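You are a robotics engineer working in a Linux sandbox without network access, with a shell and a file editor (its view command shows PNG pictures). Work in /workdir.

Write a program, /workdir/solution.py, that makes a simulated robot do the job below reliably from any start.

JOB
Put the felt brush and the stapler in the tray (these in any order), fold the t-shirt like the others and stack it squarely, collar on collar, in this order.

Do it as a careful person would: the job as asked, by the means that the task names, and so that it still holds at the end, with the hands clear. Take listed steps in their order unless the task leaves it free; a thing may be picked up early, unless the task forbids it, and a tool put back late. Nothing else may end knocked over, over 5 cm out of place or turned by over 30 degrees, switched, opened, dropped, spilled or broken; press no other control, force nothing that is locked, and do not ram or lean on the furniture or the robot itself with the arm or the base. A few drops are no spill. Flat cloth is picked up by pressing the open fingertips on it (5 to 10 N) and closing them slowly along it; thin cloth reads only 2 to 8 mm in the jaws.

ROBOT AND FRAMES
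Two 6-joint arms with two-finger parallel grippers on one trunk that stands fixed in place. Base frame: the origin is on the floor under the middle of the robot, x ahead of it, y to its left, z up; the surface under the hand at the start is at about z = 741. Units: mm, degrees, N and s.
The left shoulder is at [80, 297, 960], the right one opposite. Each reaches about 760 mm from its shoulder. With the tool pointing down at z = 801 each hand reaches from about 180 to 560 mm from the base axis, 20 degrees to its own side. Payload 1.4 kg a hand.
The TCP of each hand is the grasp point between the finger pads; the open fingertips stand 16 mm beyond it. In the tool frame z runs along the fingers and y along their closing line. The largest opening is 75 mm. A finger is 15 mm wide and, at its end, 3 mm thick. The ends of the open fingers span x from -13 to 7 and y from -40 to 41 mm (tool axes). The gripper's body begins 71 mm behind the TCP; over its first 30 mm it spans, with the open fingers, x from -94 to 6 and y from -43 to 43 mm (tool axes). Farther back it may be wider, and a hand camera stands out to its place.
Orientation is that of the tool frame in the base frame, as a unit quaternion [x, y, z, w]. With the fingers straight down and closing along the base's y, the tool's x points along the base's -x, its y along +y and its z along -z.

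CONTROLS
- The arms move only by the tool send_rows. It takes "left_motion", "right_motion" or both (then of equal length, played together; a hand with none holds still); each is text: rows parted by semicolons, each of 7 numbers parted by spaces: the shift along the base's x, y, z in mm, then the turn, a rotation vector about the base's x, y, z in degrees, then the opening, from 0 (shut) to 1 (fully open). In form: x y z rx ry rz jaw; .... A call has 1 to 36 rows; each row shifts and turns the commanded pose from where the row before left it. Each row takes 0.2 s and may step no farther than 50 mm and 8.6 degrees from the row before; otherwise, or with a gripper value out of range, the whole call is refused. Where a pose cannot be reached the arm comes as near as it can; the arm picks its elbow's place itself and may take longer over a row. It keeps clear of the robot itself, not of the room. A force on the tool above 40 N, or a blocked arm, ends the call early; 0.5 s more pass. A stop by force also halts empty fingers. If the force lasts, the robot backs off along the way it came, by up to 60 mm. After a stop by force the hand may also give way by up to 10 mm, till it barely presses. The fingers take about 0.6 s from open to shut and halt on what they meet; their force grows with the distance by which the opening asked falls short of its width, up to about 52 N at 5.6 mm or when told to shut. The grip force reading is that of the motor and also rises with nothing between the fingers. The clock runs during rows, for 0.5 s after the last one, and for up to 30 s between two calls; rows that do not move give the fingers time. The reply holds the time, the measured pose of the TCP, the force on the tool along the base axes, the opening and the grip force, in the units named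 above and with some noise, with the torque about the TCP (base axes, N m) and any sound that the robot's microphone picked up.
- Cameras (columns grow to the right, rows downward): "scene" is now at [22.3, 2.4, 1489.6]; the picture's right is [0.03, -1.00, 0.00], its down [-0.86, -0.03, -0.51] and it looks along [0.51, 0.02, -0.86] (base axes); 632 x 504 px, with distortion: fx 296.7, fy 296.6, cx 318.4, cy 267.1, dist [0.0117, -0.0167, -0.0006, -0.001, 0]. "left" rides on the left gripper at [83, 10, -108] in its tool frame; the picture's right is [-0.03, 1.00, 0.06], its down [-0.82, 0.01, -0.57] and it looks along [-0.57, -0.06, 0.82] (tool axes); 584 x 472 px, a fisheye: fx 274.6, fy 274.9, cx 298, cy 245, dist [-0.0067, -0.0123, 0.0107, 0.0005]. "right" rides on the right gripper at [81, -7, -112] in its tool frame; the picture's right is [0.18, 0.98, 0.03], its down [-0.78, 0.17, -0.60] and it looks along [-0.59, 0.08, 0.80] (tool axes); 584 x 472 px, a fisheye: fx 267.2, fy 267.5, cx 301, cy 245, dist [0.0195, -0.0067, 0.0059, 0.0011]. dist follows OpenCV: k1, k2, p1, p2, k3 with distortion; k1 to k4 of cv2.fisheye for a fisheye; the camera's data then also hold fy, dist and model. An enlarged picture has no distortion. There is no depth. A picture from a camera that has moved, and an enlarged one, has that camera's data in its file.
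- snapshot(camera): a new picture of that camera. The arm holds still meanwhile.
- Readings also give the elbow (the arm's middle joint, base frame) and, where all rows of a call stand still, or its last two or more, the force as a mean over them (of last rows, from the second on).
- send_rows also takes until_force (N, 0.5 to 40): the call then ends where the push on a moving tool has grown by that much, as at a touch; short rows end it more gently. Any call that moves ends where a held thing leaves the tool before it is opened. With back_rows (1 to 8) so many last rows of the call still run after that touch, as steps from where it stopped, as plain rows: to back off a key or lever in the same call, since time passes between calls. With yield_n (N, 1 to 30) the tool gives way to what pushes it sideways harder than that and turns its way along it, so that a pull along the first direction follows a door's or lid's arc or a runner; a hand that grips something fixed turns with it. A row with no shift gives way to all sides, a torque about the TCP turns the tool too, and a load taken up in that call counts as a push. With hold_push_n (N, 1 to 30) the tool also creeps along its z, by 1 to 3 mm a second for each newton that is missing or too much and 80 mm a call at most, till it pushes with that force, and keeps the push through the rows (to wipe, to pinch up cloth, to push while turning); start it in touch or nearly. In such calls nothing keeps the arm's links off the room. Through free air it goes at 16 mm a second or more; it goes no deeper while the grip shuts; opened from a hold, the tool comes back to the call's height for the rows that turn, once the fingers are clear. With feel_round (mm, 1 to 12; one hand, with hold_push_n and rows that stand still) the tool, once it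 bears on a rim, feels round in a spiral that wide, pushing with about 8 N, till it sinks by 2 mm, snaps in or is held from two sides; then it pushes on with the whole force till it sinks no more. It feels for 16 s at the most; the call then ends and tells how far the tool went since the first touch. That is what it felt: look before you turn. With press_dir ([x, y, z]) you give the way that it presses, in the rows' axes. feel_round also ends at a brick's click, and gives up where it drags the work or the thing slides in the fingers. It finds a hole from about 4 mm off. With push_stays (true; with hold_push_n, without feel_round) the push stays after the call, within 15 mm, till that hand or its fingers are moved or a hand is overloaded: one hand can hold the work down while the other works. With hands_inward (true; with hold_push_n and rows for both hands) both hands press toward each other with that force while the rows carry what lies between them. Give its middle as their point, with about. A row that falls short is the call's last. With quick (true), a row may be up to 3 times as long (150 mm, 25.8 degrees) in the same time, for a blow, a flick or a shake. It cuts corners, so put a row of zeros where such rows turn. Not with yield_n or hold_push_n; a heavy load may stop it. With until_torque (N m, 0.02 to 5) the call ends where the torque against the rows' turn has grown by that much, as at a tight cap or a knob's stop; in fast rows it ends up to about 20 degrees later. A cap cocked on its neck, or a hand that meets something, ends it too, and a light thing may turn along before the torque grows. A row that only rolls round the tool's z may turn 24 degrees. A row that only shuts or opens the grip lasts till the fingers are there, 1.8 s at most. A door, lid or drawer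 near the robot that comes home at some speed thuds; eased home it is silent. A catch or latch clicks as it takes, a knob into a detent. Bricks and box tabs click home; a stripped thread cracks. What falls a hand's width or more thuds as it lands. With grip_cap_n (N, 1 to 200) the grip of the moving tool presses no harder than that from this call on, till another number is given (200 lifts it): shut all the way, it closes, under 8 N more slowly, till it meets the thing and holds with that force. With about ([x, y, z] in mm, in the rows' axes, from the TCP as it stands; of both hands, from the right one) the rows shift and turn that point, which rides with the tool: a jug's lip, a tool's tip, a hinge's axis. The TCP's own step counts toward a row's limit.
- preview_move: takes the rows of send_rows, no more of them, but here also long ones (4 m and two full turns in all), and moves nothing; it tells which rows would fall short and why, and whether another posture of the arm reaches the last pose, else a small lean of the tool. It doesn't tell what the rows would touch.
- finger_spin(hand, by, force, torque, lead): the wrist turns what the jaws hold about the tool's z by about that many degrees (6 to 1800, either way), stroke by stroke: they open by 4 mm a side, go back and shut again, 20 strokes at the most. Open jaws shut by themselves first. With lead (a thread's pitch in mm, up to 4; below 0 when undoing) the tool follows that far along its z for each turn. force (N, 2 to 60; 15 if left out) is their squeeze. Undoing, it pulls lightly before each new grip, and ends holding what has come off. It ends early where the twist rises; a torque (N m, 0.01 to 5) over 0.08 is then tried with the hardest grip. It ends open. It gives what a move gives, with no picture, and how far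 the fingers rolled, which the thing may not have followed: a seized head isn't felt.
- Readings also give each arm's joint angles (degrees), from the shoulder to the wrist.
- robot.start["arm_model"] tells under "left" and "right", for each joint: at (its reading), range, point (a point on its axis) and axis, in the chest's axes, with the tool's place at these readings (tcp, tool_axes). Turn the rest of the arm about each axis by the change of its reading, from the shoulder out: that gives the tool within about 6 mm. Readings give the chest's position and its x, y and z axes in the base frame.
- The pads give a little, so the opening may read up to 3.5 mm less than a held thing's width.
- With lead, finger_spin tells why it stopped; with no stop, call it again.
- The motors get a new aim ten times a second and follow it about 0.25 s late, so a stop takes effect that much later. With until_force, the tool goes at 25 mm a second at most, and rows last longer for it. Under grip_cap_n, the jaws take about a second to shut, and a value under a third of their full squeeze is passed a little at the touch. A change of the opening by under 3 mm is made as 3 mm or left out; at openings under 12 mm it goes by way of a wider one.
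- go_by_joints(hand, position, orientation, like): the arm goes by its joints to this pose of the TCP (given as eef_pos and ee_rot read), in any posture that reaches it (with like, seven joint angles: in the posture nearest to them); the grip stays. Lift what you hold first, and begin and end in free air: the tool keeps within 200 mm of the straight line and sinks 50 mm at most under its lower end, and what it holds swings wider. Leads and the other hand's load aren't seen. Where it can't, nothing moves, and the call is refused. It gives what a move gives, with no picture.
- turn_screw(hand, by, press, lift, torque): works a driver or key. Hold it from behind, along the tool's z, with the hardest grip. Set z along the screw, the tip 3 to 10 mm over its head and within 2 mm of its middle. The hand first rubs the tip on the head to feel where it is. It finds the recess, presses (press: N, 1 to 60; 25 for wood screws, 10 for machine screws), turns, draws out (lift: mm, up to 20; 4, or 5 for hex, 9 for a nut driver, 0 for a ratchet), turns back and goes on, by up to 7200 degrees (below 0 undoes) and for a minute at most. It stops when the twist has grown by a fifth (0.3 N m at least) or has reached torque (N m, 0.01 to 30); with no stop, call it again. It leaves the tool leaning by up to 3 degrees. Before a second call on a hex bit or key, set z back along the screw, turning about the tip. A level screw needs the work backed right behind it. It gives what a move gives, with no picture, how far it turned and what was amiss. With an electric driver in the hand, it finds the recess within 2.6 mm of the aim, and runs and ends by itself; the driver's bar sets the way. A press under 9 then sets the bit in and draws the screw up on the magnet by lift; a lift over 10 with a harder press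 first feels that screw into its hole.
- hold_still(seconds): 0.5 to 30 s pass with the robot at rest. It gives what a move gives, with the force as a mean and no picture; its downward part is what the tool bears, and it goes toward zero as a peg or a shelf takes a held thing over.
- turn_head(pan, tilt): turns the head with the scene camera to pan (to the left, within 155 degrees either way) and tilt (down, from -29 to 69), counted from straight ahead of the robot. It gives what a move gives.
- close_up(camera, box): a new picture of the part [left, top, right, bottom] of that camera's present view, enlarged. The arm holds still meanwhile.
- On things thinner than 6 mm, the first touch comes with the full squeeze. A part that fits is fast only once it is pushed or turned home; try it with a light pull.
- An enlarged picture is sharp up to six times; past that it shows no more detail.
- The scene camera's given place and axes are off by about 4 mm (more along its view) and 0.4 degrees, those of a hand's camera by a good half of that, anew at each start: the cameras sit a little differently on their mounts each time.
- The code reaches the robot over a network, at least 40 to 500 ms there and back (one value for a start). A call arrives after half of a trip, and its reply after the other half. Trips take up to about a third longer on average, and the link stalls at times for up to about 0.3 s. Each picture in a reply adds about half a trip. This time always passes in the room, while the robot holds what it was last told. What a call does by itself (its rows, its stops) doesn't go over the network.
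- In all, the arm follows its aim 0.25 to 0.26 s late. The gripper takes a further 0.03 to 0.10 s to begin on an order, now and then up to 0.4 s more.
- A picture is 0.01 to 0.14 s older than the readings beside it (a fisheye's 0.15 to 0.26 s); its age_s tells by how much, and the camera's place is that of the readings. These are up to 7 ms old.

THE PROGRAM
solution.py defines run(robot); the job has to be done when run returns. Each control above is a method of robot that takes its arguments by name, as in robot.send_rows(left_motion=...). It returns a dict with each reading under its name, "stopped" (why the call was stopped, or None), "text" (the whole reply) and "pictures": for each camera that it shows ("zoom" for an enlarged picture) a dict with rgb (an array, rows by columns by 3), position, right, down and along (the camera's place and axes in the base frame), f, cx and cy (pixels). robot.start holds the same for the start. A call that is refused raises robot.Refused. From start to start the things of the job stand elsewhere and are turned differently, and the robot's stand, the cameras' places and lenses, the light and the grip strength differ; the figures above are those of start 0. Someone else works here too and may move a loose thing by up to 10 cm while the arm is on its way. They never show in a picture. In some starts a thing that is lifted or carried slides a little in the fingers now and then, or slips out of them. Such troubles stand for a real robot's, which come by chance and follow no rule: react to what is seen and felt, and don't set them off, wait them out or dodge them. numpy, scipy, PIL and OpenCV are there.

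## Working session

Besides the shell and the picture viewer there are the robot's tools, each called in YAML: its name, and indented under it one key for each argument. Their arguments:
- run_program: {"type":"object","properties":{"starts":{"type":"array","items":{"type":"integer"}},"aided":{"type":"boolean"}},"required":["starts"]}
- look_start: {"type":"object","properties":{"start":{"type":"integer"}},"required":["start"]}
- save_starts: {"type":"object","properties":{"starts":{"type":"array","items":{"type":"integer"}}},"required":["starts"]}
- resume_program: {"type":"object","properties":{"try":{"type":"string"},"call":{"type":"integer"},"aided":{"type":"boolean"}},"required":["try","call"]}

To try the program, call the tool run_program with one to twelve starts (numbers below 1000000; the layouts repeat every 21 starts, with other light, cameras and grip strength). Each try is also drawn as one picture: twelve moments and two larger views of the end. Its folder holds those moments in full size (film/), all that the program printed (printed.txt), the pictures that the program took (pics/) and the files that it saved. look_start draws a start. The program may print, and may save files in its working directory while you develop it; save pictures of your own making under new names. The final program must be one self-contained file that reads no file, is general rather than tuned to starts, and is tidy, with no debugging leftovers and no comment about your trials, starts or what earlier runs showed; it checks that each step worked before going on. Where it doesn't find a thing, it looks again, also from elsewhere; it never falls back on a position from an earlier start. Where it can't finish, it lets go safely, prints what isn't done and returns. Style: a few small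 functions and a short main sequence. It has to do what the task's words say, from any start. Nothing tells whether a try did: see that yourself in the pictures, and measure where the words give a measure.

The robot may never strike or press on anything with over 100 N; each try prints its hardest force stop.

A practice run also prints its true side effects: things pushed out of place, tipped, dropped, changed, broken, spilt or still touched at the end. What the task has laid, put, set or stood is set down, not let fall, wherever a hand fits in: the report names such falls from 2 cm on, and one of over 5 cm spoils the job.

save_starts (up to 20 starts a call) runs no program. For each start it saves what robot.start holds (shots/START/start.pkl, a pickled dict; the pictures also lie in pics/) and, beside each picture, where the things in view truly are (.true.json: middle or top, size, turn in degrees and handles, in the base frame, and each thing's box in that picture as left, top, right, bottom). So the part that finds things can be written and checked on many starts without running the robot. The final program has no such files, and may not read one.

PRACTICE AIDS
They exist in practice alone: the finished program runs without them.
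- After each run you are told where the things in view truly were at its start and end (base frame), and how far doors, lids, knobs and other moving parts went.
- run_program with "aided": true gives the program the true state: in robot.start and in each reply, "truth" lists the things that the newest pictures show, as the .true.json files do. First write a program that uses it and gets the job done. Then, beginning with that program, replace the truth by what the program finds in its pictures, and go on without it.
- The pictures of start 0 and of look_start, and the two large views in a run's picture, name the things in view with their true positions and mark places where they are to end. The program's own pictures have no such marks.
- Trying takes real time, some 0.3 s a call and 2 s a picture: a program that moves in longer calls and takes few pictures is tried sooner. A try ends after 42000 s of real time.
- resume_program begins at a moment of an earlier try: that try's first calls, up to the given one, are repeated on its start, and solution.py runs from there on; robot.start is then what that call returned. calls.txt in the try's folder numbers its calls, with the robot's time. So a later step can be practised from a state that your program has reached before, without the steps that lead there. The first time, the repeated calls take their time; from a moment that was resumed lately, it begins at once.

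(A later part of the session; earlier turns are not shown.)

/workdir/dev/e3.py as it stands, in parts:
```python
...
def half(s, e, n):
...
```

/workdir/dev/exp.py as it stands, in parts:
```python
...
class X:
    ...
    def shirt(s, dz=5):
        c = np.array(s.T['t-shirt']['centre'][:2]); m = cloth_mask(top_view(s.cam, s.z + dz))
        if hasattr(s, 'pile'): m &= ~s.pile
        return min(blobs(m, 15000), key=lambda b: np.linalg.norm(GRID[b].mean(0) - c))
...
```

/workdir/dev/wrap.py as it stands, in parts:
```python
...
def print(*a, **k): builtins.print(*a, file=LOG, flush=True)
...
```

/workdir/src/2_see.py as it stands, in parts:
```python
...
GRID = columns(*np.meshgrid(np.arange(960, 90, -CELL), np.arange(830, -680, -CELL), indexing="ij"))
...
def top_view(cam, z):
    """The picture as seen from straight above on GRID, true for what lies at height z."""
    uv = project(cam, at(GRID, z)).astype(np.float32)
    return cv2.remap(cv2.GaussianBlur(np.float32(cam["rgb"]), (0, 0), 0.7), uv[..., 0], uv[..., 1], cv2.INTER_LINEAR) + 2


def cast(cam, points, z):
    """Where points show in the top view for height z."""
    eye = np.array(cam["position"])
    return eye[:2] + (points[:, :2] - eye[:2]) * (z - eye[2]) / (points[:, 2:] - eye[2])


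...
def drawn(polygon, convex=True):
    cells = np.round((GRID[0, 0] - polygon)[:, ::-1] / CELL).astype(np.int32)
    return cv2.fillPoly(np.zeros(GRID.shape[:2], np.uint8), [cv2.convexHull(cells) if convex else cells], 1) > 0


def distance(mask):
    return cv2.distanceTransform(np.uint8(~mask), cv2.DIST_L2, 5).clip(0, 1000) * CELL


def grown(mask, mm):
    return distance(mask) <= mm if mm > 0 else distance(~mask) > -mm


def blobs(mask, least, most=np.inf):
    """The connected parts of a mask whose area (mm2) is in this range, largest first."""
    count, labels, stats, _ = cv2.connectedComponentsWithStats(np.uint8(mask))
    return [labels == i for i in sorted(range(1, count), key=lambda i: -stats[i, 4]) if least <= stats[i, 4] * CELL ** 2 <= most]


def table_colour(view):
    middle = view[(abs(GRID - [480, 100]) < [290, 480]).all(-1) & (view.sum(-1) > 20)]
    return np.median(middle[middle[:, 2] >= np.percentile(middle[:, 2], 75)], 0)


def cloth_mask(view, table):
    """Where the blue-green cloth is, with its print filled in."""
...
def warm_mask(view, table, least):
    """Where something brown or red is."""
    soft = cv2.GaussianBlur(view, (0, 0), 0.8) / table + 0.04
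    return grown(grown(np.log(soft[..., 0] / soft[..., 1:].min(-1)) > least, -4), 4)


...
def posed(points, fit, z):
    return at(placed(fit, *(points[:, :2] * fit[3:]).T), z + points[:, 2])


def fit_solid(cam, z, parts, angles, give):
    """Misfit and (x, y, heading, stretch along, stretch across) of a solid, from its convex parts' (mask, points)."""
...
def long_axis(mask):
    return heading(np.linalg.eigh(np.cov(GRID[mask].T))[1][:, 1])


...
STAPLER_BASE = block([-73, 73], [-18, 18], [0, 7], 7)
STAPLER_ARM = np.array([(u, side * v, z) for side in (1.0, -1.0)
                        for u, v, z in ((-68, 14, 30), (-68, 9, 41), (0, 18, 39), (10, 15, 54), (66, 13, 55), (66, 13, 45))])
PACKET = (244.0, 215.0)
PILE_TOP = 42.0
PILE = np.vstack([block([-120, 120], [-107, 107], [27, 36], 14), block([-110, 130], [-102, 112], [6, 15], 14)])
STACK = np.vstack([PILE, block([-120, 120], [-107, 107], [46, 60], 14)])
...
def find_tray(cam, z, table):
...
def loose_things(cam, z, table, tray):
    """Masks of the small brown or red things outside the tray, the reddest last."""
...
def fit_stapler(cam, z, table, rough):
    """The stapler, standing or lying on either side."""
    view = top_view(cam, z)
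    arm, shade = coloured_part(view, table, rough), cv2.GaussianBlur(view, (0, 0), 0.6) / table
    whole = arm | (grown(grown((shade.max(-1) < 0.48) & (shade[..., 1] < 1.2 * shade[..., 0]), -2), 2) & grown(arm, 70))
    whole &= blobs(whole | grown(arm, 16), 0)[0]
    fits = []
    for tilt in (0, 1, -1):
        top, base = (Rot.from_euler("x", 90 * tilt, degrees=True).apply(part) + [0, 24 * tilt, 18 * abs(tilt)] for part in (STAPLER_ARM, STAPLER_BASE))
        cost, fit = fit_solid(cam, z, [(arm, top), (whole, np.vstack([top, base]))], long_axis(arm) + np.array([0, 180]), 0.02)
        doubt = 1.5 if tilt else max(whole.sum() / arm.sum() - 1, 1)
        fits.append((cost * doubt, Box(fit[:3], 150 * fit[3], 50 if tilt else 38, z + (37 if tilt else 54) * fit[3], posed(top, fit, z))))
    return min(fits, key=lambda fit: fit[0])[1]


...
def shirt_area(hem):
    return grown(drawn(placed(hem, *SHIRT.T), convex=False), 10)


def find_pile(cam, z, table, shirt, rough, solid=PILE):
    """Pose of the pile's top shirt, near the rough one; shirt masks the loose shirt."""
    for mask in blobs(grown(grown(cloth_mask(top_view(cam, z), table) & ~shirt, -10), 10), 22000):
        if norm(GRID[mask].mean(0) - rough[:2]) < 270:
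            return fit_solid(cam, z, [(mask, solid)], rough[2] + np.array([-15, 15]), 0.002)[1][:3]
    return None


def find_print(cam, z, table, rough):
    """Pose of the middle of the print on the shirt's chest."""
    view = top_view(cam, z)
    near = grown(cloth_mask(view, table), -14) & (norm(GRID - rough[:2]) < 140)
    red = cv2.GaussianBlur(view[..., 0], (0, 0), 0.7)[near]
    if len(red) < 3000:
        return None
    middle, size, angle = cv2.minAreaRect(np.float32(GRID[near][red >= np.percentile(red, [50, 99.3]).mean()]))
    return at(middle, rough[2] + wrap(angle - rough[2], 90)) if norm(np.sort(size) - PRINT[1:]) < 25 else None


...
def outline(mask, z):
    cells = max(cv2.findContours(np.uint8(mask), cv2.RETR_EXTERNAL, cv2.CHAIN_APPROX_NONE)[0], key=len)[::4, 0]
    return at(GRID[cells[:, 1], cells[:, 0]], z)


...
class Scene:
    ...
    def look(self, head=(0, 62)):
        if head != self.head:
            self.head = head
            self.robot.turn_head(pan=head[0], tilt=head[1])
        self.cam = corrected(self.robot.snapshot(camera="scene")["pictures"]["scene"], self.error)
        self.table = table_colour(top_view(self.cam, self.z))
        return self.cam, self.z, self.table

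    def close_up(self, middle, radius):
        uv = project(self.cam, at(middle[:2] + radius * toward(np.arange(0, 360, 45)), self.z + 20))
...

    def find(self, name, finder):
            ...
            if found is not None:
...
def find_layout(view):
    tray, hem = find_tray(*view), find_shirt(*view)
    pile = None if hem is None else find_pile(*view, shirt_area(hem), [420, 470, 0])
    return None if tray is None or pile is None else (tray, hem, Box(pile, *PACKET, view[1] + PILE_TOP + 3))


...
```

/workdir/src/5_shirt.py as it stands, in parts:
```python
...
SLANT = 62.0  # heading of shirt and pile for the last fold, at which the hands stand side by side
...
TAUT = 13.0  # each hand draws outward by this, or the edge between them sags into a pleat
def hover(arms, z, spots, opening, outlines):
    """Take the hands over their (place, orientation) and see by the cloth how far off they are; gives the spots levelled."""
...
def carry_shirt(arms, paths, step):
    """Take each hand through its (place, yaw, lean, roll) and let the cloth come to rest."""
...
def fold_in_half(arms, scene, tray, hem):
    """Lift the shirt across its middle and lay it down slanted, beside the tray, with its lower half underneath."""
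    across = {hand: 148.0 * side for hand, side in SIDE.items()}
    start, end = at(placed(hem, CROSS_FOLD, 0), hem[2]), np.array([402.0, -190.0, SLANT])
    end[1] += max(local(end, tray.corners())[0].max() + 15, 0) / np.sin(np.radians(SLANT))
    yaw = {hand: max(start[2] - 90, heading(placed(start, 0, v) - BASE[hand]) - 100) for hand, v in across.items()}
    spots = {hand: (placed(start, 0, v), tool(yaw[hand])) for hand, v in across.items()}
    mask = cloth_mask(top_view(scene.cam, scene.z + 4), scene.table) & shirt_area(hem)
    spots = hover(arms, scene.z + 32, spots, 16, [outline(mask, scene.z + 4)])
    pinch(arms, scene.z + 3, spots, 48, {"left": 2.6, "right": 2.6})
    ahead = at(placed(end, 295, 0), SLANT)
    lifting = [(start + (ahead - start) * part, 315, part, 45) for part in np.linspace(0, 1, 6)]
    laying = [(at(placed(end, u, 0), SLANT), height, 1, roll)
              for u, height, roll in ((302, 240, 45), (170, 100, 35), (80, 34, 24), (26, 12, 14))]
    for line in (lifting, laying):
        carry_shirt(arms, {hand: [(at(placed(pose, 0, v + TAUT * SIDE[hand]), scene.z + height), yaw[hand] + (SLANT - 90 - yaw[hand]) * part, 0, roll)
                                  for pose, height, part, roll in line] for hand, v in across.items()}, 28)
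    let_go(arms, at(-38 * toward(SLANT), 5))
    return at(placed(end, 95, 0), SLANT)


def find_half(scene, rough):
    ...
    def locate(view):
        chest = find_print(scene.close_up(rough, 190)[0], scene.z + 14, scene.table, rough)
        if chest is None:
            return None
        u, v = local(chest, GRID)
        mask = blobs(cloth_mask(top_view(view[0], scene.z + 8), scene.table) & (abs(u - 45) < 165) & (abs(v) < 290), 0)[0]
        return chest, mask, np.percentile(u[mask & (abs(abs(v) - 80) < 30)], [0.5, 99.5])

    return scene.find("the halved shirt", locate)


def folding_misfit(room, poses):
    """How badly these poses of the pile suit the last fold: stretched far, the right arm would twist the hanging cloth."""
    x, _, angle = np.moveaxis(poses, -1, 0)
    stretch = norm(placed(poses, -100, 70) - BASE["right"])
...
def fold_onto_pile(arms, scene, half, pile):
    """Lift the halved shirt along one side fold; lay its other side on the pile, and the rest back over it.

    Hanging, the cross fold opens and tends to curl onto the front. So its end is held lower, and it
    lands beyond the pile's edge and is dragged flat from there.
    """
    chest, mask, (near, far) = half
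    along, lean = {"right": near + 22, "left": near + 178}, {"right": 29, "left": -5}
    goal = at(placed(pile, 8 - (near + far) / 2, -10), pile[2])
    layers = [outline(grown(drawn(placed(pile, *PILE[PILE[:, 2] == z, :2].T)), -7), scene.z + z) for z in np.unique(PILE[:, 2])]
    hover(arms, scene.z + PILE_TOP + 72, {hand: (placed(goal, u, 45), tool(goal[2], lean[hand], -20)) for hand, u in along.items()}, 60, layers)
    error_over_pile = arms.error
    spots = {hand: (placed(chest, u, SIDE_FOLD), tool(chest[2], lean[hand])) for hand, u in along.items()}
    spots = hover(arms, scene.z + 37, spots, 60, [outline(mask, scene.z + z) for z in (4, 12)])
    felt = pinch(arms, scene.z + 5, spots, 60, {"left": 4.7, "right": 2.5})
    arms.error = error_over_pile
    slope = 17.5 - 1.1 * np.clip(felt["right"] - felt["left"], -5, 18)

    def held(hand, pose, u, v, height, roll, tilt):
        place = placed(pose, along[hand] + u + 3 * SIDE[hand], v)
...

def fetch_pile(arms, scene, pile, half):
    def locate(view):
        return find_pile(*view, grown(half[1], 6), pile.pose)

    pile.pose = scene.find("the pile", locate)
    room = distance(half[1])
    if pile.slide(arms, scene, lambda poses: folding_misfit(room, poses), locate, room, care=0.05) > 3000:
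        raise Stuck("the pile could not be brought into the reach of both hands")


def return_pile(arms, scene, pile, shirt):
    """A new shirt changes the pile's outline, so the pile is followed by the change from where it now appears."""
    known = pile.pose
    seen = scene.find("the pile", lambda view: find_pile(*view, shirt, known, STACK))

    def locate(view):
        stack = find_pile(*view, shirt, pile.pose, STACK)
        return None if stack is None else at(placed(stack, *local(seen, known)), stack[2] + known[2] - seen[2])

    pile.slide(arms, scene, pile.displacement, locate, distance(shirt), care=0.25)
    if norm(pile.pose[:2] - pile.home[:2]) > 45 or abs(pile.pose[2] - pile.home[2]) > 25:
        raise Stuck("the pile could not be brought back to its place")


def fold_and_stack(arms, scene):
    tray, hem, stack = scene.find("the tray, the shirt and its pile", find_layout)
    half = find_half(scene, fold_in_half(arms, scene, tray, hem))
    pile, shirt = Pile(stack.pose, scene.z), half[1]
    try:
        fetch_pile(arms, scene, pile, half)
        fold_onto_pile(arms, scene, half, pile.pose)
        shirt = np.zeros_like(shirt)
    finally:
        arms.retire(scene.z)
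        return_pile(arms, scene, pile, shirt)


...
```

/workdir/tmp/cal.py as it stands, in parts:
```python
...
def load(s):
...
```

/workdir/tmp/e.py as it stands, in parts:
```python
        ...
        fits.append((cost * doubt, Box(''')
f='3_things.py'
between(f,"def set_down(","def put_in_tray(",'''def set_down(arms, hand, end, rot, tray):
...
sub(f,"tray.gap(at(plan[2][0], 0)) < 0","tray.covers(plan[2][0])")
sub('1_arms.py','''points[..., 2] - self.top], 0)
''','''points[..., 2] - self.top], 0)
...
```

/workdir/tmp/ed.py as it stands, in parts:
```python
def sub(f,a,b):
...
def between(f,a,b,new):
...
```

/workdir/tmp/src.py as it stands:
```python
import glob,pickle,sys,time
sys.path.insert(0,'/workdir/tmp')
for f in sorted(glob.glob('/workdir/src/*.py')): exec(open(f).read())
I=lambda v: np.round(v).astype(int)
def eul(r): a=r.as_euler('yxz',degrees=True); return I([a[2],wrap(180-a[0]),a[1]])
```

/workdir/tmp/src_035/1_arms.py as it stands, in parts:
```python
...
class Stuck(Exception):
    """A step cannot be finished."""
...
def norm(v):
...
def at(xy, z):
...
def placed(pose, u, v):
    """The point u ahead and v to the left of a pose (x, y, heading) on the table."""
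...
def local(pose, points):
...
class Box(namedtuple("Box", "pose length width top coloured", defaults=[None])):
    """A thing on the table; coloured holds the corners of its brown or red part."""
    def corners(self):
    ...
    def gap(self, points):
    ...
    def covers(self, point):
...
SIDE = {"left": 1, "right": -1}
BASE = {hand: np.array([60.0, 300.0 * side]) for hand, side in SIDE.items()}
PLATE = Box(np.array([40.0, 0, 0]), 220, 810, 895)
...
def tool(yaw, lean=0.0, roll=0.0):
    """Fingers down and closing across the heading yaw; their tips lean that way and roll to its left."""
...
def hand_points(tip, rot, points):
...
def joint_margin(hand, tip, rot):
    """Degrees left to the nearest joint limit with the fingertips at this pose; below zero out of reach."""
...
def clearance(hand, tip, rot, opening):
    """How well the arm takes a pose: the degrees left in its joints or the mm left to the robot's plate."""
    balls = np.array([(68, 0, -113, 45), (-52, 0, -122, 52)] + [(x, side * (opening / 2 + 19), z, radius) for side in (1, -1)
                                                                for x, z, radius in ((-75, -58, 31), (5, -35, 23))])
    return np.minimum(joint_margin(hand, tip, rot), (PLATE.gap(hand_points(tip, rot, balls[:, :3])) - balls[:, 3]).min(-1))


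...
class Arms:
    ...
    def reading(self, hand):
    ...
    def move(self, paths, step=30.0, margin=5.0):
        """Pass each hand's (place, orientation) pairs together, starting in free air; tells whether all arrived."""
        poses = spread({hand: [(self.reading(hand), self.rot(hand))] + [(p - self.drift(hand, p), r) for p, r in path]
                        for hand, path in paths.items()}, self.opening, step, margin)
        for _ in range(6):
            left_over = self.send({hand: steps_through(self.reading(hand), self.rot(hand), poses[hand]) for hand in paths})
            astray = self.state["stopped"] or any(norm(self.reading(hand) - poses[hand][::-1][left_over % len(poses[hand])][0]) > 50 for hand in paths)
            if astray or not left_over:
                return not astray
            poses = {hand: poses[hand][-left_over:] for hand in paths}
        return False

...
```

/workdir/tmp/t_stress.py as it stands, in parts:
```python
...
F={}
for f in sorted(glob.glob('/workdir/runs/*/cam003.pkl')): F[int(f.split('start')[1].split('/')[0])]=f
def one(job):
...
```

```bash
cd /workdir && f=$(ls runs/*_start175/cam003.pkl | tail -1); echo $f; python3 tmp/dbg437.py $f; python3 - <<'E'
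import pickle,glob
exec(open('/workdir/tmp/src.py').read())
for s in (175,113,147,33):
    c=pickle.load(open(sorted(glob.glob('/workdir/runs/*_start%d/cam003.pkl'%s))[-1],'rb'))
    T={t['name']:t for t in c['truth'] if 'centre' in t}
    z=T['tray']['centre'][2]-15; view=top_view(c,z); table=table_colour(view)
    tray=find_tray(c,z,table)
    in_tray = drawn(cast(c, np.vstack([at(tray.corners(), z), at(tray.corners(), z + 45)]), z))
    beyond = warm_mask(view, table, 0.14) & ~in_tray
    print(s,'brush',T['felt brush']['centre'],'stapler',T['stapler']['centre'])
    for m in blobs(warm_mask(view, table, 0.35) & ~grown(in_tray, 2), 500):
        soft=view/table+.04
        print('   ',GRID[m].mean(0).round(),m.sum()*4,beyond[grown(m, 22) & ~grown(m, 12)].mean().round(2), np.median(np.log(soft[m][:,0]/soft[m][:,1:].min(-1))).round(2))
E
```

```text
runs/015_start175/cam003.pkl
[232.62659 191.83435 189.20273]
[257, 440] [64. 64. 66.] 0.24
[300, 520] [74. 73. 74.] 0.22
[427, 200] [52. 63. 68.] 0.4
[600, 100] [27. 32. 35.] 0.38
[480, 600] [193. 159. 156.] -0.01
[321, -313] [168. 108.  89.] -0.31
[700, -200] [241. 199. 197.] 0.0
175 brush [557.0, -233.0, 762.0] stapler [529.0, 527.0, 763.0]
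    [554. 565.] 7424 0.0 0.78
    [ 578. -229.] 2124 0.14 0.39
113 brush [531.0, -222.0, 750.0] stapler [680.0, 580.0, 748.0]
    [ 498. -571.] 134856 0.14 0.41
    [723. 632.] 7328 0.0 0.78
    [718. 789.] 6208 0.49 0.36
    [ 554. -219.] 6024 0.0 0.59
    [662. 808.] 936 1.0 0.36
147 brush [469.0, -277.0, 758.0] stapler [596.0, 554.0, 756.0]
    [627. 585.] 6308 0.0 0.82
    [ 488. -282.] 4828 0.0 0.51
33 brush [549.0, -239.0, 761.0] stapler [668.0, 548.0, 761.0]
    [720. 578.] 7332 0.0 0.74
    [ 567. -250.] 3852 0.0 0.43
```

View /workdir/tmp/a.png

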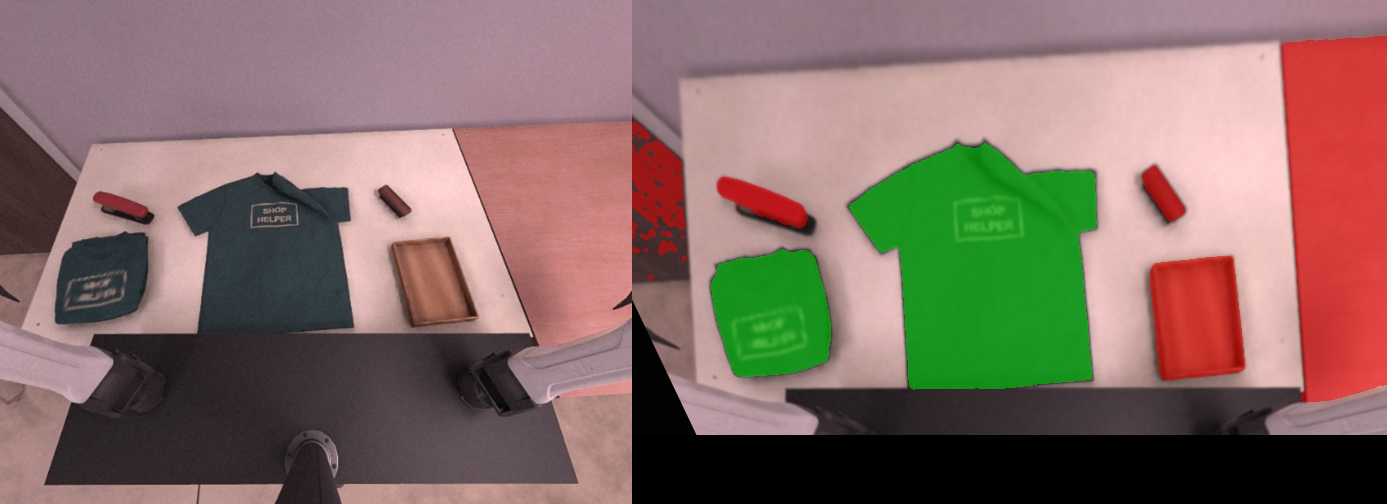

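```bash
cd /workdir && cat > tmp/t_warm.py <<'E'
import pickle,sys,glob,os
exec(open('/workdir/tmp/src.py').read())
from multiprocessing import Pool
cv2.setNumThreads(1)
F={}
for f in sorted(glob.glob('/workdir/runs/*/cam003.pkl')): F[int(f.split('start')[1].split('/')[0])]=f
def one(job):
    s,k=job; c=pickle.load(open(F[s],'rb')); T={}
    if c['rgb'].shape[0]!=504 or not c.get('truth'): return None
    for t in c['truth']:
        if 'centre' in t and (t['name'] not in T or t['centre'][2]>T[t['name']]['centre'][2]): T[t['name']]=t
    z=T['tray']['centre'][2]-15; r=np.random.default_rng(s*100+k); d=''
    if k:
        x=np.float32(c['rgb'])/255; g=np.exp(r.normal(0,.15)); cast_=np.exp(r.normal(0,.035,3)); sat=np.exp(r.normal(0,.12)); gam=np.exp(r.normal(0,.08))
        x=x.mean(-1,keepdims=True)+sat*(x-x.mean(-1,keepdims=True)); x=cv2.GaussianBlur(np.float32(x.clip(0,1)**gam*g*cast_),(0,0),r.uniform(.2,.9))+r.normal(0,r.uniform(0,.015),x.shape)
        c['rgb']=np.uint8((x*255).clip(0,255))
    view=top_view(c,z); table=table_colour(view); tray=find_tray(c,z,table); o=[]
    in_tray = drawn(cast(c, np.vstack([at(tray.corners(), z), at(tray.corners(), z + 45)]), z))
    beyond = warm_mask(view, table, 0.14) & ~in_tray
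    for th in (.35,.3,.27,.24,.2):
        found = [mask for mask in blobs(warm_mask(view, table, th) & ~grown(in_tray, 2), 2200, 12000)
             if (abs(GRID[mask].mean(0) - [580, 80]) < [350, 650]).all() and beyond[grown(mask, 22) & ~grown(mask, 12)].mean() < 0.45]
        M=sorted(found, key=lambda mask: np.median(view[mask][:, 0] / view[mask][:, 1]) * mask.sum() ** 0.5)
        ok=len(M)==2 and norm(GRID[M[0]].mean(0)-T['felt brush']['centre'][:2])<45
        o.append(None if ok else (s,k,[list(GRID[m].mean(0).astype(int)) for m in M]))
    return o
with Pool(2) as p: R=[r for r in p.map(one,[(s,k) for s in F for k in range(7)]) if r]
for i,th in enumerate((.35,.3,.27,.24,.2)):
    B=[r[i] for r in R if r[i]]; print(th,len(B),'of',len(R),str(B[:8]).replace('np.int64',''))
E
time python3 tmp/t_warm.py
python3 - <<'E'
exec(open('/workdir/tmp/src.py').read())
for tip,r in (([294,495,750],(140,-14,-4)),([352,365,744],(133,-15,-2)),([337,243,739],(-140,-17,4)),([405,206,741],(-120,-13,3)),([361,217,745],(-130,-14,2))):
    print(joint_margin('left',np.array(tip,float),tool(*r)).round(1), clearance('left',np.array(tip,float),tool(*r),75).round(1))
E
```

```text
0.35 9 of 630 [(113, 1, [[(553), (-218)]]), (147, 1, [[(626), (585)]]), (175, 0, [[(554), (565)]]), (175, 4, [[(554), (565)]]), (175, 5, [[(554), (565)]]), (175, 6, [[(553), (564)]]), (129, 5, [[(583), (-407)], [(750), (425)]]), (33, 3, [[(720), (577)]])]
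0.3 2 of 630 [(113, 1, [[(553), (-218)]]), (175, 4, [[(553), (564)]])]
0.27 1 of 630 [(113, 1, [[(552), (-218)]])]
0.24 1 of 630 [(113, 1, [[(552), (-218)]])]
0.2 1 of 630 [(113, 1, [[(552), (-217)]])]
34.7 34.7
13.8 13.8
6.5 6.5
26.7 26.7
18.9 18.9
real	2m2.265s
user	3m40.865s
sys	0m14.016s
```

```bash
cd /workdir && cat tmp/pk.py; python3 tmp/pk.py 035 1
```

```text
"""pk.py RUN [which: 0 after fold, 1 at end] [starts]: packets in the true pile frame (collar up) + edge measures"""
import sys,pickle,glob
exec(open('/workdir/tmp/src.py').read())
from PIL import Image, ImageDraw
which=int(sys.argv[2]) if len(sys.argv)>2 else 0; S=370; R=170; ims=[]
for d in sorted(glob.glob('/workdir/runs/%s_start*'%sys.argv[1])):
    if sys.argv[3:] and d.split('start')[1] not in sys.argv[3:]: continue
    L=open(d+'/log.txt').read().split('\n')
    try: i=next(k for k,l in enumerate(L) if l.startswith('< fold_onto'))
    except StopIteration: print(d[-4:],'no fold'); continue
    n=int([l for l in L[i:] if 'close' in l][-which].split()[0][1:]); c=pickle.load(open(d+'/cam%03d.pkl'%n,'rb'))
    T=list(c['truth'])
    for nm in ('folded t-shirt','t-shirt'):
        if not any(t['name']==nm for t in T):
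            for f in sorted(glob.glob(d+'/cam*.pkl'),key=lambda f:abs(int(f[-7:-4])-n+.1)):
                tt=[t for t in pickle.load(open(f,'rb'))['truth'] or [] if t['name']==nm]
                if tt: T+=tt; print('  (%s from %s, close-up %d)'%(nm,f[-7:-4],n)); break
    p=max([t for t in T if t['name']=='folded t-shirt'],key=lambda t:t['centre'][2]); sh=[t for t in T if t['name']=='t-shirt'][0]
    P=np.array([*p['centre'][:2],p['yaw']+90.]); top=p['centre'][2]+10.5
    u,v=np.meshgrid(np.linspace(R,-R,S),np.linspace(R,-R,S),indexing='ij'); uv=project(c,at(placed(P,u,v),top+12)).astype(np.float32)
    J=cv2.remap(c['rgb'],uv[...,0],uv[...,1],cv2.INTER_LINEAR); J=Image.fromarray(np.uint8(np.clip(J*(125/np.median(J[100:270,100:270,1])),0,255))); D=ImageDraw.Draw(J)
    px=lambda u,v:((R-v)*S/2/R,(R-u)*S/2/R)
    D.rectangle([*px(122,107.5),*px(-122,-107.5)],outline='yellow'); D.text((3,3),d[-12:],fill='red')
    key=[k for k in sh if 'top' in k and 'edge' in k or 'neck' in k or 'middle' in k][0]
    for q,col in zip(sh['own_corners']+[sh[key]],('red','orange','blue','cyan','magenta')):
        x,y=px(*local(P,np.array(q))); D.ellipse([x-2,y-2,x+2,y+2],fill=col)
    ims.append(J); print(d[-4:],'neck',I(local(P,np.array(sh[key]))),'mid',I(local(P,np.array(sh['centre']))),'top %d'%(sh['top_z']-top),'corners',*[I(local(P,np.array(q))) for q in sh['corners']])
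C=min(4,len(ims)); W=Image.new('RGB',(S*C,S*((len(ims)+C-1)//C)))
for k,i in enumerate(ims): W.paste(i,(S*(k%C),S*(k//C)))
W.save('/workdir/tmp/a.png')
t420 neck [122   3] mid [-14   9] top 36 corners [-121   99] [-135  -95] [124 -81] [106 112]
t421 neck [118   3] mid [-7  8] top 40 corners [-114  103] [-127  -89] [ 105 -107] [101 120]
t422 neck [123  -3] mid [ 2 10] top 45 corners [-108  106] [-111  -92] [132 -87] [112 111]
t424 neck [128  -5] mid [4 5] top 36 corners [-109   93] [-112  -89] [ 120 -102] [114 103]
t426 neck [121  -1] mid [-1  2] top 41 corners [-111 -100] [ 121 -101] [105 104] [-118   88]
t429 neck [120  -6] mid [-6  3] top 48 corners [-105  108] [-115  -93] [ 114 -101] [104 109]
t431 neck [127   4] mid [-1  5] top 40 corners [-119  -92] [128 -97] [119 101] [-109  100]
t432 neck [131   2] mid [-5  6] top 38 corners [-117  -97] [133 -91] [114 108] [-121   97]
t434 neck [125   4] mid [-4  5] top 39 corners [-118   94] [-115  -93] [ 117 -106] [105 119]
t437 no fold
t438 neck [129 -15] mid [0 5] top 37 corners [-120  -90] [128 -96] [111 108] [-101  102]
t440 neck [117   5] mid [-11   7] top 49 corners [-113  103] [-123  -99] [ 108 -105] [105 106]
```

View /workdir/tmp/a.png

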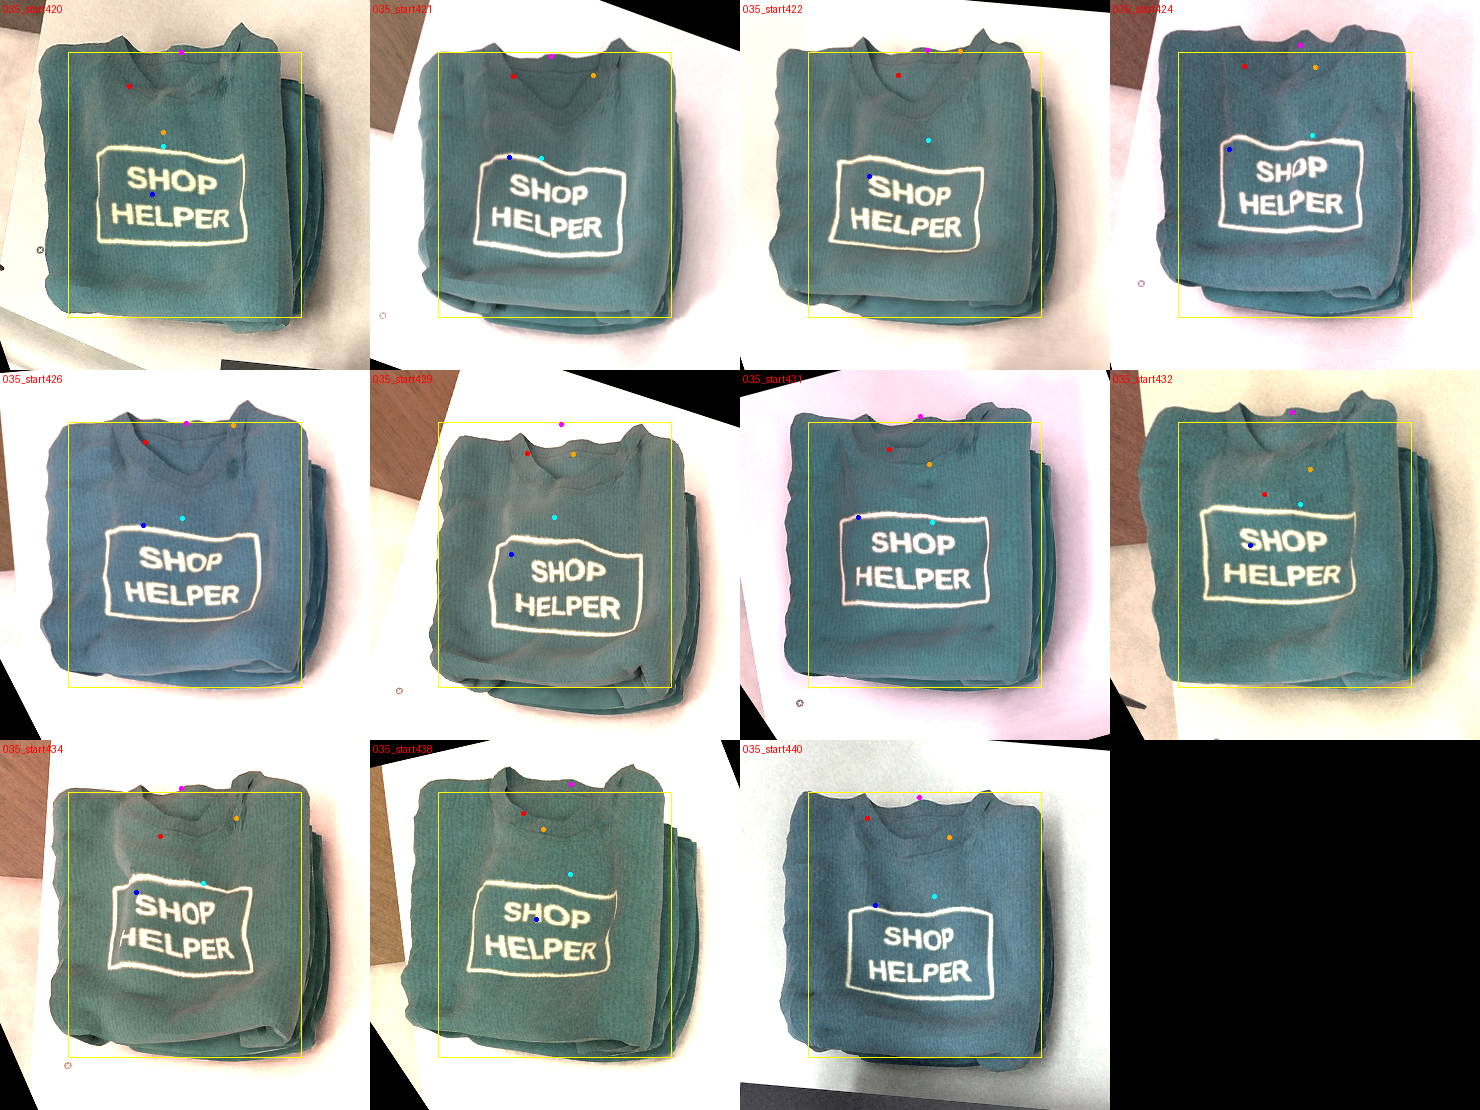

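```bash
cd /workdir && grep -h '= find_half' runs/03[0-5]*/log.txt | sed 's/.*>, //; s/) cpu.*//' | tr '\n' ' ' | fold -w 200; echo; grep -h '= find_half' runs/035*/log.txt; grep -n -A8 '< fold_onto' runs/035_start420/log.txt | cut -c1-200; cat tmp/ed.py; cat dev/smoke.py | head -60; awk 'length>130' src/*.py | wc -l
```

```text
[-80.3 157] [-87.3 151] [-91.8 154] [-83.5 161] [-93.0 147] [-85.4 158] [-97.2 155] [-75.4 162] [-66.8 169] [-90.3 153] [-89.5 156] [-86.4 154] [-80.9 156] [-80.1 157] [-85.5 154] [-77.6 160] [-78.1 1
60] [-89.7 151] [-87.9 155] [-88.9 161] [-77.7 163] [-84.6 153] [-90.1 157] [-96.4 157] [-88.9 149] [-85.0 157] [-104 151] [-75.4 158] [-75.2 157] [-89.1 153] [-89.6 157] [-93.9 153] [-73.9 157] [-80.
1 155] [-89.2 148] [-85.2 159] [-79.6 154] [-75.1 162] [-81.7 151] [-82.1 155] [-106 156] [-83.2 155] [-94.6 156] [-88.4 151] [-73.6 156] [-85.0 153] [-78.7 157] [-99.8 151] [-81.7 156] [-75.5 159] [-
92.3 152] [-85.2 156] [-111 153] [-81.6 157] [-79.1 157] [-92.4 153] [-93.1 162] [-84.4 157] [-80.4 159] [-83.3 153] [-79.9 159] [-84.0 152] [-97.7 155] [-103 153] [-93.7 155] [-87.5 156] [-90.3 157] 
= find_half ([461 -61.6 62.6], <435x755>, [-93.1 162]) cpu0.1
= find_half ([448 -101 61.9], <435x755>, [-84.4 157]) cpu0.1
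= find_half ([451 -74.6 56.3], <435x755>, [-80.4 159]) cpu0.1
= find_half ([457 -107 61.2], <435x755>, [-83.3 153]) cpu0.1
= find_half ([434 -111 58.0], <435x755>, [-79.9 159]) cpu0.1
= find_half ([435 -81.7 64.4], <435x755>, [-84.0 152]) cpu0.1
= find_half ([459 -87.4 60.3], <435x755>, [-97.7 155]) cpu0.1
= find_half ([462 -69.5 57.5], <435x755>, [-103 153]) cpu0.1
= find_half ([462 -103 58.6], <435x755>, [-93.7 155]) cpu0.1
= find_half ([458 -104 59.3], <435x755>, [-87.5 156]) cpu0.1
= find_half ([453 -103 63.4], <435x755>, [-90.3 157]) cpu0.1
243:< fold_onto_pile None cpu1.4
244-> return_pile (<435x755>)
245-  #142 t-1.0 r2680 snaps scene [T t-shir [379 266 796] y90 top819]
246-  #143 t-1.0 r2681 close scene
247-  #144 t-1.0 r2682 snaps scene
248-= find_pile [395 281 81.4] cpu0.1
249-> slide (<435x755>)
250-> push ([0.0 0.0])
251-  #145 t314.9 r2702 send_ | l n31 [357 136 763] R(-103,-16,0) F[-3  0  2] w75.1 , the hardest at 40 N
def sub(f,a,b):
    f='/workdir/src/'+f; s=open(f).read(); assert s.count(a)==1,(f,a,s.count(a)); open(f,'w').write(s.replace(a,b))
def between(f,a,b,new):
    f='/workdir/src/'+f; s=open(f).read(); i=s.index(a); j=s.index(b,i+1) if b else len(s); open(f,'w').write(s[:i]+new+s[j:])
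"""smoke.py RUN: runs solution.py on ideal kinematics with the pictures of an earlier run (crash test only)."""
import sys, os, pickle, re, numpy as np
from scipy.spatial.transform import Rotation as Rot
d='/workdir/runs/'+sys.argv[1]; L=open(d+'/log.txt').read().split('\n')
Q={k:[int(l.split()[0][1:]) for l in L if k in l] for k in ('snaps scene','close scene','snaps left','snaps right')}
class Fake:
    class Refused(Exception): pass
    def __init__(s):
        s.start = pickle.load(open('/workdir/shots/0/start.pkl', 'rb')); s.st = dict(s.start, text='', stopped=None); s.n=0; s.last={}
    def pic(s, key, name):
        n=next((n for n in Q[key] if n>s.last.get(key,0)),Q[key][-1]); s.last[key]=s.n=n
        return dict(s.st, pictures={name: pickle.load(open(d+'/cam%03d.pkl'%n,'rb'))})
    def turn_head(s, **k): return dict(s.st)
    hold_still=turn_head
    def snapshot(s, camera): return s.pic('snaps '+camera, camera)
    def close_up(s, camera, box): return s.pic('close '+camera, 'zoom')
    def send_rows(s, left_motion=None, right_motion=None, **k):
        cloth=s.n>=int([l for l in L[:next(i for i,l in enumerate(L) if l.startswith('> fold_in'))] if 'snaps' in l][-1].split()[0][1:])
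        for h, m in (('left', left_motion), ('right', right_motion)):
            if not m: continue
            R = np.array([[float(v) for v in r.split()] for r in m.split(';')])
            assert len(R) <= 36 and np.linalg.norm(R[:, :3], axis=1).max() <= 50 and np.linalg.norm(R[:, 3:6], axis=1).max() <= 8.6 and 0<=R[:,6].min() and R[:,6].max()<=1
            q = Rot.from_quat(s.st[h + '_ee_rot'])
            for r in R: q = Rot.from_rotvec(r[3:6], degrees=True) * q
            s.st[h + '_ee_rot'] = q.as_quat(); s.st[h + '_eef_pos'] = s.st[h + '_eef_pos'] + R[:, :3].sum(0); s.st[h + '_width'] = max(6 if cloth else 38, R[-1, 6] * 75)
            s.st[h+'_force']=np.array([0,0,k.get('hold_push_n',0)])
            if 'hold_push_n' in k: s.st[h + '_eef_pos'][2]=Z+16
        s.st['t'] += .2 * len(R) + .7
        return dict(s.st)
Z=float(re.findall(r'\d+',next(l for l in L if l.startswith('> pinch')))[0])
os.makedirs('/tmp/smoke_start'+sys.argv[1].split('start')[1],exist_ok=True); os.chdir('/tmp/smoke_start'+sys.argv[1].split('start')[1])
G={}; exec(compile(open('/workdir/solution.py').read(),'/workdir/solution.py','exec'),G); G['run'](Fake())
if os.path.exists('log.txt'): print(*[l[:90] for l in open('log.txt').read().split('\n') if re.match(r'< (fold_|return|fetch)|Not done|\w*Error',l)],sep='\n')
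10
```

```bash
cd /workdir && cp -r src tmp/src_036a && python3 - <<'E'
exec(open('/workdir/tmp/ed.py').read())
between('2_see.py','def loose_things','def coloured_part','''def loose_things(cam, z, table, tray):
    """Masks of the small brown or red things outside the tray, the reddest last."""
    view, found = top_view(cam, z), []
    in_tray = drawn(cast(cam, np.vstack([at(tray.corners(), z), at(tray.corners(), z + 45)]), z))
    beyond = warm_mask(view, table, 0.14) & ~in_tray
    for least in (0.27, 0.5):
        for mask in blobs(warm_mask(view, table, least) & ~grown(in_tray, 2), 2200, 12000):
            apart = beyond[grown(mask, 22) & ~grown(mask, 12)].mean() < 0.45 and not any(other[mask].any() for other in found)
            if apart and (abs(GRID[mask].mean(0) - [580, 80]) < [350, 650]).all():
                found.append(mask)
    return sorted(found, key=lambda mask: np.median(view[mask][:, 0] / view[mask][:, 1]) * mask.sum() ** 0.5)


''')
E
cat > tmp/t_loose.py <<'E'
"""loose_things on every stored scene picture of the things stage, against the truth"""
import pickle,sys,glob,os
exec(open('/workdir/tmp/src.py').read())
from multiprocessing import Pool
cv2.setNumThreads(1)
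J=[]
for d in sorted(glob.glob('/workdir/runs/0[1-9]*_start*')):
    if not os.path.exists(d+'/log.txt'): continue
    on=False
    for l in open(d+'/log.txt'):
        if l.startswith('> put_in'): on=True
        if l.startswith('> fold_in'): break
        if on and 'snaps scene' in l and os.path.exists(d+'/cam%03d.pkl'%int(l.split()[0][1:])): J.append(d+'/cam%03d.pkl'%int(l.split()[0][1:]))
def one(f):
    c=pickle.load(open(f,'rb'))
    if not c.get('truth'): return None
    T={t['name']:t for t in c['truth'] if 'centre' in t}
    if 'tray' not in T: return None
    z=T['tray']['centre'][2]-15; table=table_colour(top_view(c,z)); tray=find_tray(c,z,table)
    if tray is None: return f[14:],'no tray'
    M=loose_things(c,z,table,tray); E=[T[n]['centre'][:2] for n in ('felt brush','stapler') if n in T and not tray.covers(np.array(T[n]['centre'][:2]))]
    if len(M)!=len(E) or any(norm(GRID[m].mean(0)-e)>75 for m,e in zip(M,E)): return f[14:],[I(GRID[m].mean(0)) for m in M],E
    return 0
with Pool(2) as p: R=p.map(one,J)
print(sum(r==0 for r in R),'ok of',sum(r is not None for r in R))
for r in R:
    if r: print(*r)
E
time python3 tmp/t_loose.py
```

```text
1072 ok of 1075
016_start129/cam037.pkl no tray
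016_start129/cam039.pkl no tray
016_start129/cam041.pkl no tray
real	2m31.606s
user	4m4.749s
sys	0m34.434s
```

```bash
cd /workdir && python3 - <<'E'
exec(open('/workdir/tmp/ed.py').read())
sub('1_arms.py','''            astray = self.state["stopped"] or any(norm(self.reading(hand) - poses[hand][::-1][left_over % len(poses[hand])][0]) > 50 for hand in paths)
''','''            aims = {hand: poses[hand][::-1][left_over % len(poses[hand])][0] for hand in paths}
            astray = self.state["stopped"] or any(norm(self.reading(hand) - aims[hand]) > 50 for hand in paths)
''')
sub('1_arms.py','''    balls = np.array([(68, 0, -113, 45), (-52, 0, -122, 52)] + [(x, side * (opening / 2 + 19), z, radius) for side in (1, -1)
                                                                for x, z, radius in ((-75, -58, 31), (5, -35, 23))])
    return np.minimum(joint_margin(hand, tip, rot), (PLATE.gap(hand_points(tip, rot, balls[:, :3])) - balls[:, 3]).min(-1))
''','''    fingers = [(x, side * (opening / 2 + 19), z, r) for side in (1, -1) for x, z, r in ((-75, -58, 31), (5, -35, 23))]
    balls = np.array(fingers + [(68, 0, -113, 45), (-52, 0, -122, 52)])
    room = PLATE.gap(hand_points(tip, rot, balls[:, :3])) - balls[:, 3]
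    return np.minimum(joint_margin(hand, tip, rot), room.min(-1))
''')
sub('2_see.py','''        top, base = (Rot.from_euler("x", 90 * tilt, degrees=True).apply(part) + [0, 24 * tilt, 18 * abs(tilt)] for part in (STAPLER_ARM, STAPLER_BASE))
        cost, fit = fit_solid(cam, z, [(arm, top), (whole, np.vstack([top, base]))], long_axis(arm) + np.array([0, 180]), 0.02)
        doubt = 1.5 if tilt else max(whole.sum() / arm.sum() - 1, 1)
        fits.append((cost * doubt, Box(fit[:3], 150 * fit[3], 50 if tilt else 38, z + (37 if tilt else 54) * fit[3], posed(top, fit, z))))
''','''        tipped = Rot.from_euler("x", 90 * tilt, degrees=True)
        top, base = (tipped.apply(part) + [0, 24 * tilt, 18 * abs(tilt)] for part in (STAPLER_ARM, STAPLER_BASE))
        parts = [(arm, top), (whole, np.vstack([top, base]))]
        cost, fit = fit_solid(cam, z, parts, long_axis(arm) + np.array([0, 180]), 0.02)
        doubt, width, height = (1.5, 50, 37) if tilt else (max(whole.sum() / arm.sum() - 1, 1), 38, 54)
        fits.append((cost * doubt, Box(fit[:3], 150 * fit[3], width, z + height * fit[3], posed(top, fit, z))))
''')
between('2_see.py','def find_pile','def find_print','''def find_pile(cam, z, table, shirt, turn=0.0, solid=PILE):
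    """Pose of the pile's top shirt, whose heading is roughly turn; shirt masks the loose shirt."""
    for mask in blobs(grown(grown(cloth_mask(top_view(cam, z), table) & ~shirt, -10), 10), 22000):
        if norm(GRID[mask].mean(0) - BASE["left"]) < 600:
            return fit_solid(cam, z, [(mask, solid)], turn + np.array([-15, 15]), 0.002)[1][:3]
    return None


''')
sub('2_see.py','find_pile(*view, shirt_area(hem), [420, 470, 0])','find_pile(*view, shirt_area(hem))')
sub('5_shirt.py','find_pile(*view, grown(half[1], 6), pile.pose)','find_pile(*view, grown(half[1], 6), pile.pose[2])')
sub('5_shirt.py','find_pile(*view, shirt, known, STACK)','find_pile(*view, shirt, known[2], STACK)')
sub('5_shirt.py','find_pile(*view, shirt, pile.pose, STACK)','find_pile(*view, shirt, pile.pose[2], STACK)')
sub('5_shirt.py','''    for line in (lifting, laying):
        carry_shirt(arms, {hand: [(at(placed(pose, 0, v + TAUT * SIDE[hand]), scene.z + height), yaw[hand] + (SLANT - 90 - yaw[hand]) * part, 0, roll)
                                  for pose, height, part, roll in line] for hand, v in across.items()}, 28)
''','''    for line in (lifting, laying):
        carry_shirt(arms, {hand: [held(hand, *point) for point in line] for hand in SIDE}, 28)
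''')
sub('5_shirt.py','''    ahead = at(placed(end, 295, 0), SLANT)
''','''
    def held(hand, pose, height, part, roll):
        place = placed(pose, 0, across[hand] + TAUT * SIDE[hand])
        return at(place, scene.z + height), yaw[hand] + (SLANT - 90 - yaw[hand]) * part, 0, roll

    ahead = at(placed(end, 295, 0), SLANT)
''')
sub('5_shirt.py','''        u, v = local(chest, GRID)
        mask = blobs(cloth_mask(top_view(view[0], scene.z + 8), scene.table) & (abs(u - 45) < 165) & (abs(v) < 290), 0)[0]
        return chest, mask, np.percentile(u[mask & (abs(abs(v) - 80) < 30)], [0.5, 99.5])

    return scene.find("the halved shirt", locate)
''','''        u, v = local(chest, GRID)
        cloth = cloth_mask(top_view(view[0], scene.z + 8), scene.table)
        masks = blobs(cloth & (abs(u - 30) < 180) & (abs(v) < 290), 50000)
        return (chest, masks[0], np.percentile(u[masks[0] & (abs(abs(v) - 80) < 30)], [0.5, 99.5])) if masks else None

    chest, mask, (near, far) = scene.find("the halved shirt", locate)
    if abs(far - near - PACKET[0]) > 50:
        raise Stuck("the shirt did not fold in half")
    return chest, mask, (near, far)
''')
sub('5_shirt.py','''    layers = [outline(grown(drawn(placed(pile, *PILE[PILE[:, 2] == z, :2].T)), -7), scene.z + z) for z in np.unique(PILE[:, 2])]
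    hover(arms, scene.z + PILE_TOP + 72, {hand: (placed(goal, u, 45), tool(goal[2], lean[hand], -20)) for hand, u in along.items()}, 60, layers)
''','''    layers = {z: grown(drawn(placed(pile, *PILE[PILE[:, 2] == z, :2].T)), -7) for z in np.unique(PILE[:, 2])}
    spots = {hand: (placed(goal, u, 45), tool(goal[2], lean[hand], -20)) for hand, u in along.items()}
    hover(arms, scene.z + PILE_TOP + 72, spots, 60, [outline(layer, scene.z + z) for z, layer in layers.items()])
''')
sub('5_shirt.py','''def fetch_pile(''','''def lies_squarely(scene, pile):
    """Whether the print shows upright on the middle of the pile, with no cloth beside it."""
    cam, z, table = scene.look()
    rough = at(placed(pile, -30, 0), pile[2])
    chest = find_print(scene.close_up(pile, 190)[0], z + PILE_TOP + 28, table, rough)
    beside = distance(drawn(cast(cam, posed(STACK, np.array([*pile, 1, 1]), z), z)))
    stray = cloth_mask(top_view(cam, z), table) & (beside > 30) & (beside < 100)
    return chest is not None and norm((chest - rough) * [1, 1, 2]) < 45 and not blobs(stray, 500)


def fetch_pile(''')
sub('5_shirt.py','''        shirt = np.zeros_like(shirt)
''','''        shirt = np.zeros_like(shirt)
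        if not lies_squarely(scene, pile.pose):
            raise Stuck("the shirt does not lie squarely on the pile")
''')
import re
for f in ('1_arms','2_see','3_things','4_pile','5_shirt'):
    p='/workdir/src/%s.py'%f; s=open(p).read().strip('\n')+'\n'
    open(p,'w').write(s if f=='1_arms' else '\n\n'+s)
E
cat > tmp/t_sq.py <<'E'
import sys,pickle,glob
exec(open('/workdir/tmp/src.py').read())
for d in sorted(glob.glob('/workdir/runs/%s_start*'%sys.argv[1])):
    L=open(d+'/log.txt').read().split('\n')
    try: i=next(k for k,l in enumerate(L) if l.startswith('< fold_onto'))
    except StopIteration: continue
    num=lambda key:int([l for l in L[i:] if key in l][0].split()[0][1:])
    cam=pickle.load(open(d+'/cam%03d.pkl'%num('snaps scene'),'rb')); zoom=pickle.load(open(d+'/cam%03d.pkl'%num('close'),'rb'))
    pile=np.array([float(x) for x in re.findall(r'-?[\d.]+',[l for l in L[:i] if l.startswith('= find_pile')][-1])[:3]])
    z=float(re.findall(r'[\d.]+',next(l for l in L if l.startswith('> feel_table')))[0]); table=table_colour(top_view(cam,z))
    rough = at(placed(pile, -30, 0), pile[2]); chest = find_print(zoom, z + PILE_TOP + 28, table, rough)
    beside = distance(drawn(cast(cam, posed(STACK, np.array([*pile, 1, 1]), z), z))); m=cloth_mask(top_view(cam, z), table)&(beside<100)
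    print(d[-12:],None if chest is None else (I(local(rough,chest)),I(chest[2]-rough[2])),'beside max %d'%beside[m].max(),'area>30',(m&(beside>30)).sum()*4)
E
python3 tmp/t_sq.py 035; python3 tmp/t_sq.py 024
```

```text
035_start420 (array([ 3, -8]), np.int64(-1)) beside max 17 area>30 0
035_start421 (array([1, 4]), np.int64(-1)) beside max 10 area>30 0
035_start422 (array([7, 7]), np.int64(-1)) beside max 18 area>30 0
035_start424 (array([ 17, -12]), np.int64(0)) beside max 20 area>30 0
035_start426 (array([-1, -2]), np.int64(0)) beside max 14 area>30 0
035_start429 (array([-5,  0]), np.int64(0)) beside max 4 area>30 0
035_start431 (array([21, -4]), np.int64(3)) beside max 23 area>30 0
035_start432 (array([ 12, -11]), np.int64(6)) beside max 14 area>30 0
035_start434 (array([  6, -10]), np.int64(1)) beside max 20 area>30 0
035_start438 (array([13, -9]), np.int64(1)) beside max 21 area>30 0
035_start440 (array([0, 6]), np.int64(1)) beside max 2 area>30 0
024_start189 None beside max 10 area>30 0
024_start198 (array([-1, 34]), np.int64(4)) beside max 30 area>30 40
024_start218 (array([15, -2]), np.int64(12)) beside max 20 area>30 0
024_start227 (array([28, 33]), np.int64(22)) beside max 34 area>30 128
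024_start243 None beside max 13 area>30 0
024_start274 (array([14, 17]), np.int64(3)) beside max 18 area>30 0
024_start300 (array([5, 6]), np.int64(15)) beside max 2 area>30 0
024_start329 (array([-5,  5]), np.int64(-8)) beside max 8 area>30 0
024_start346 (array([28, 43]), np.int64(11)) beside max 51 area>30 1412
024_start351 (array([25, 51]), np.int64(-11)) beside max 78 area>30 6176
024_start352 (array([ 9, 11]), np.int64(1)) beside max 18 area>30 0
024_start355 (array([12,  4]), np.int64(0)) beside max 14 area>30 0
```

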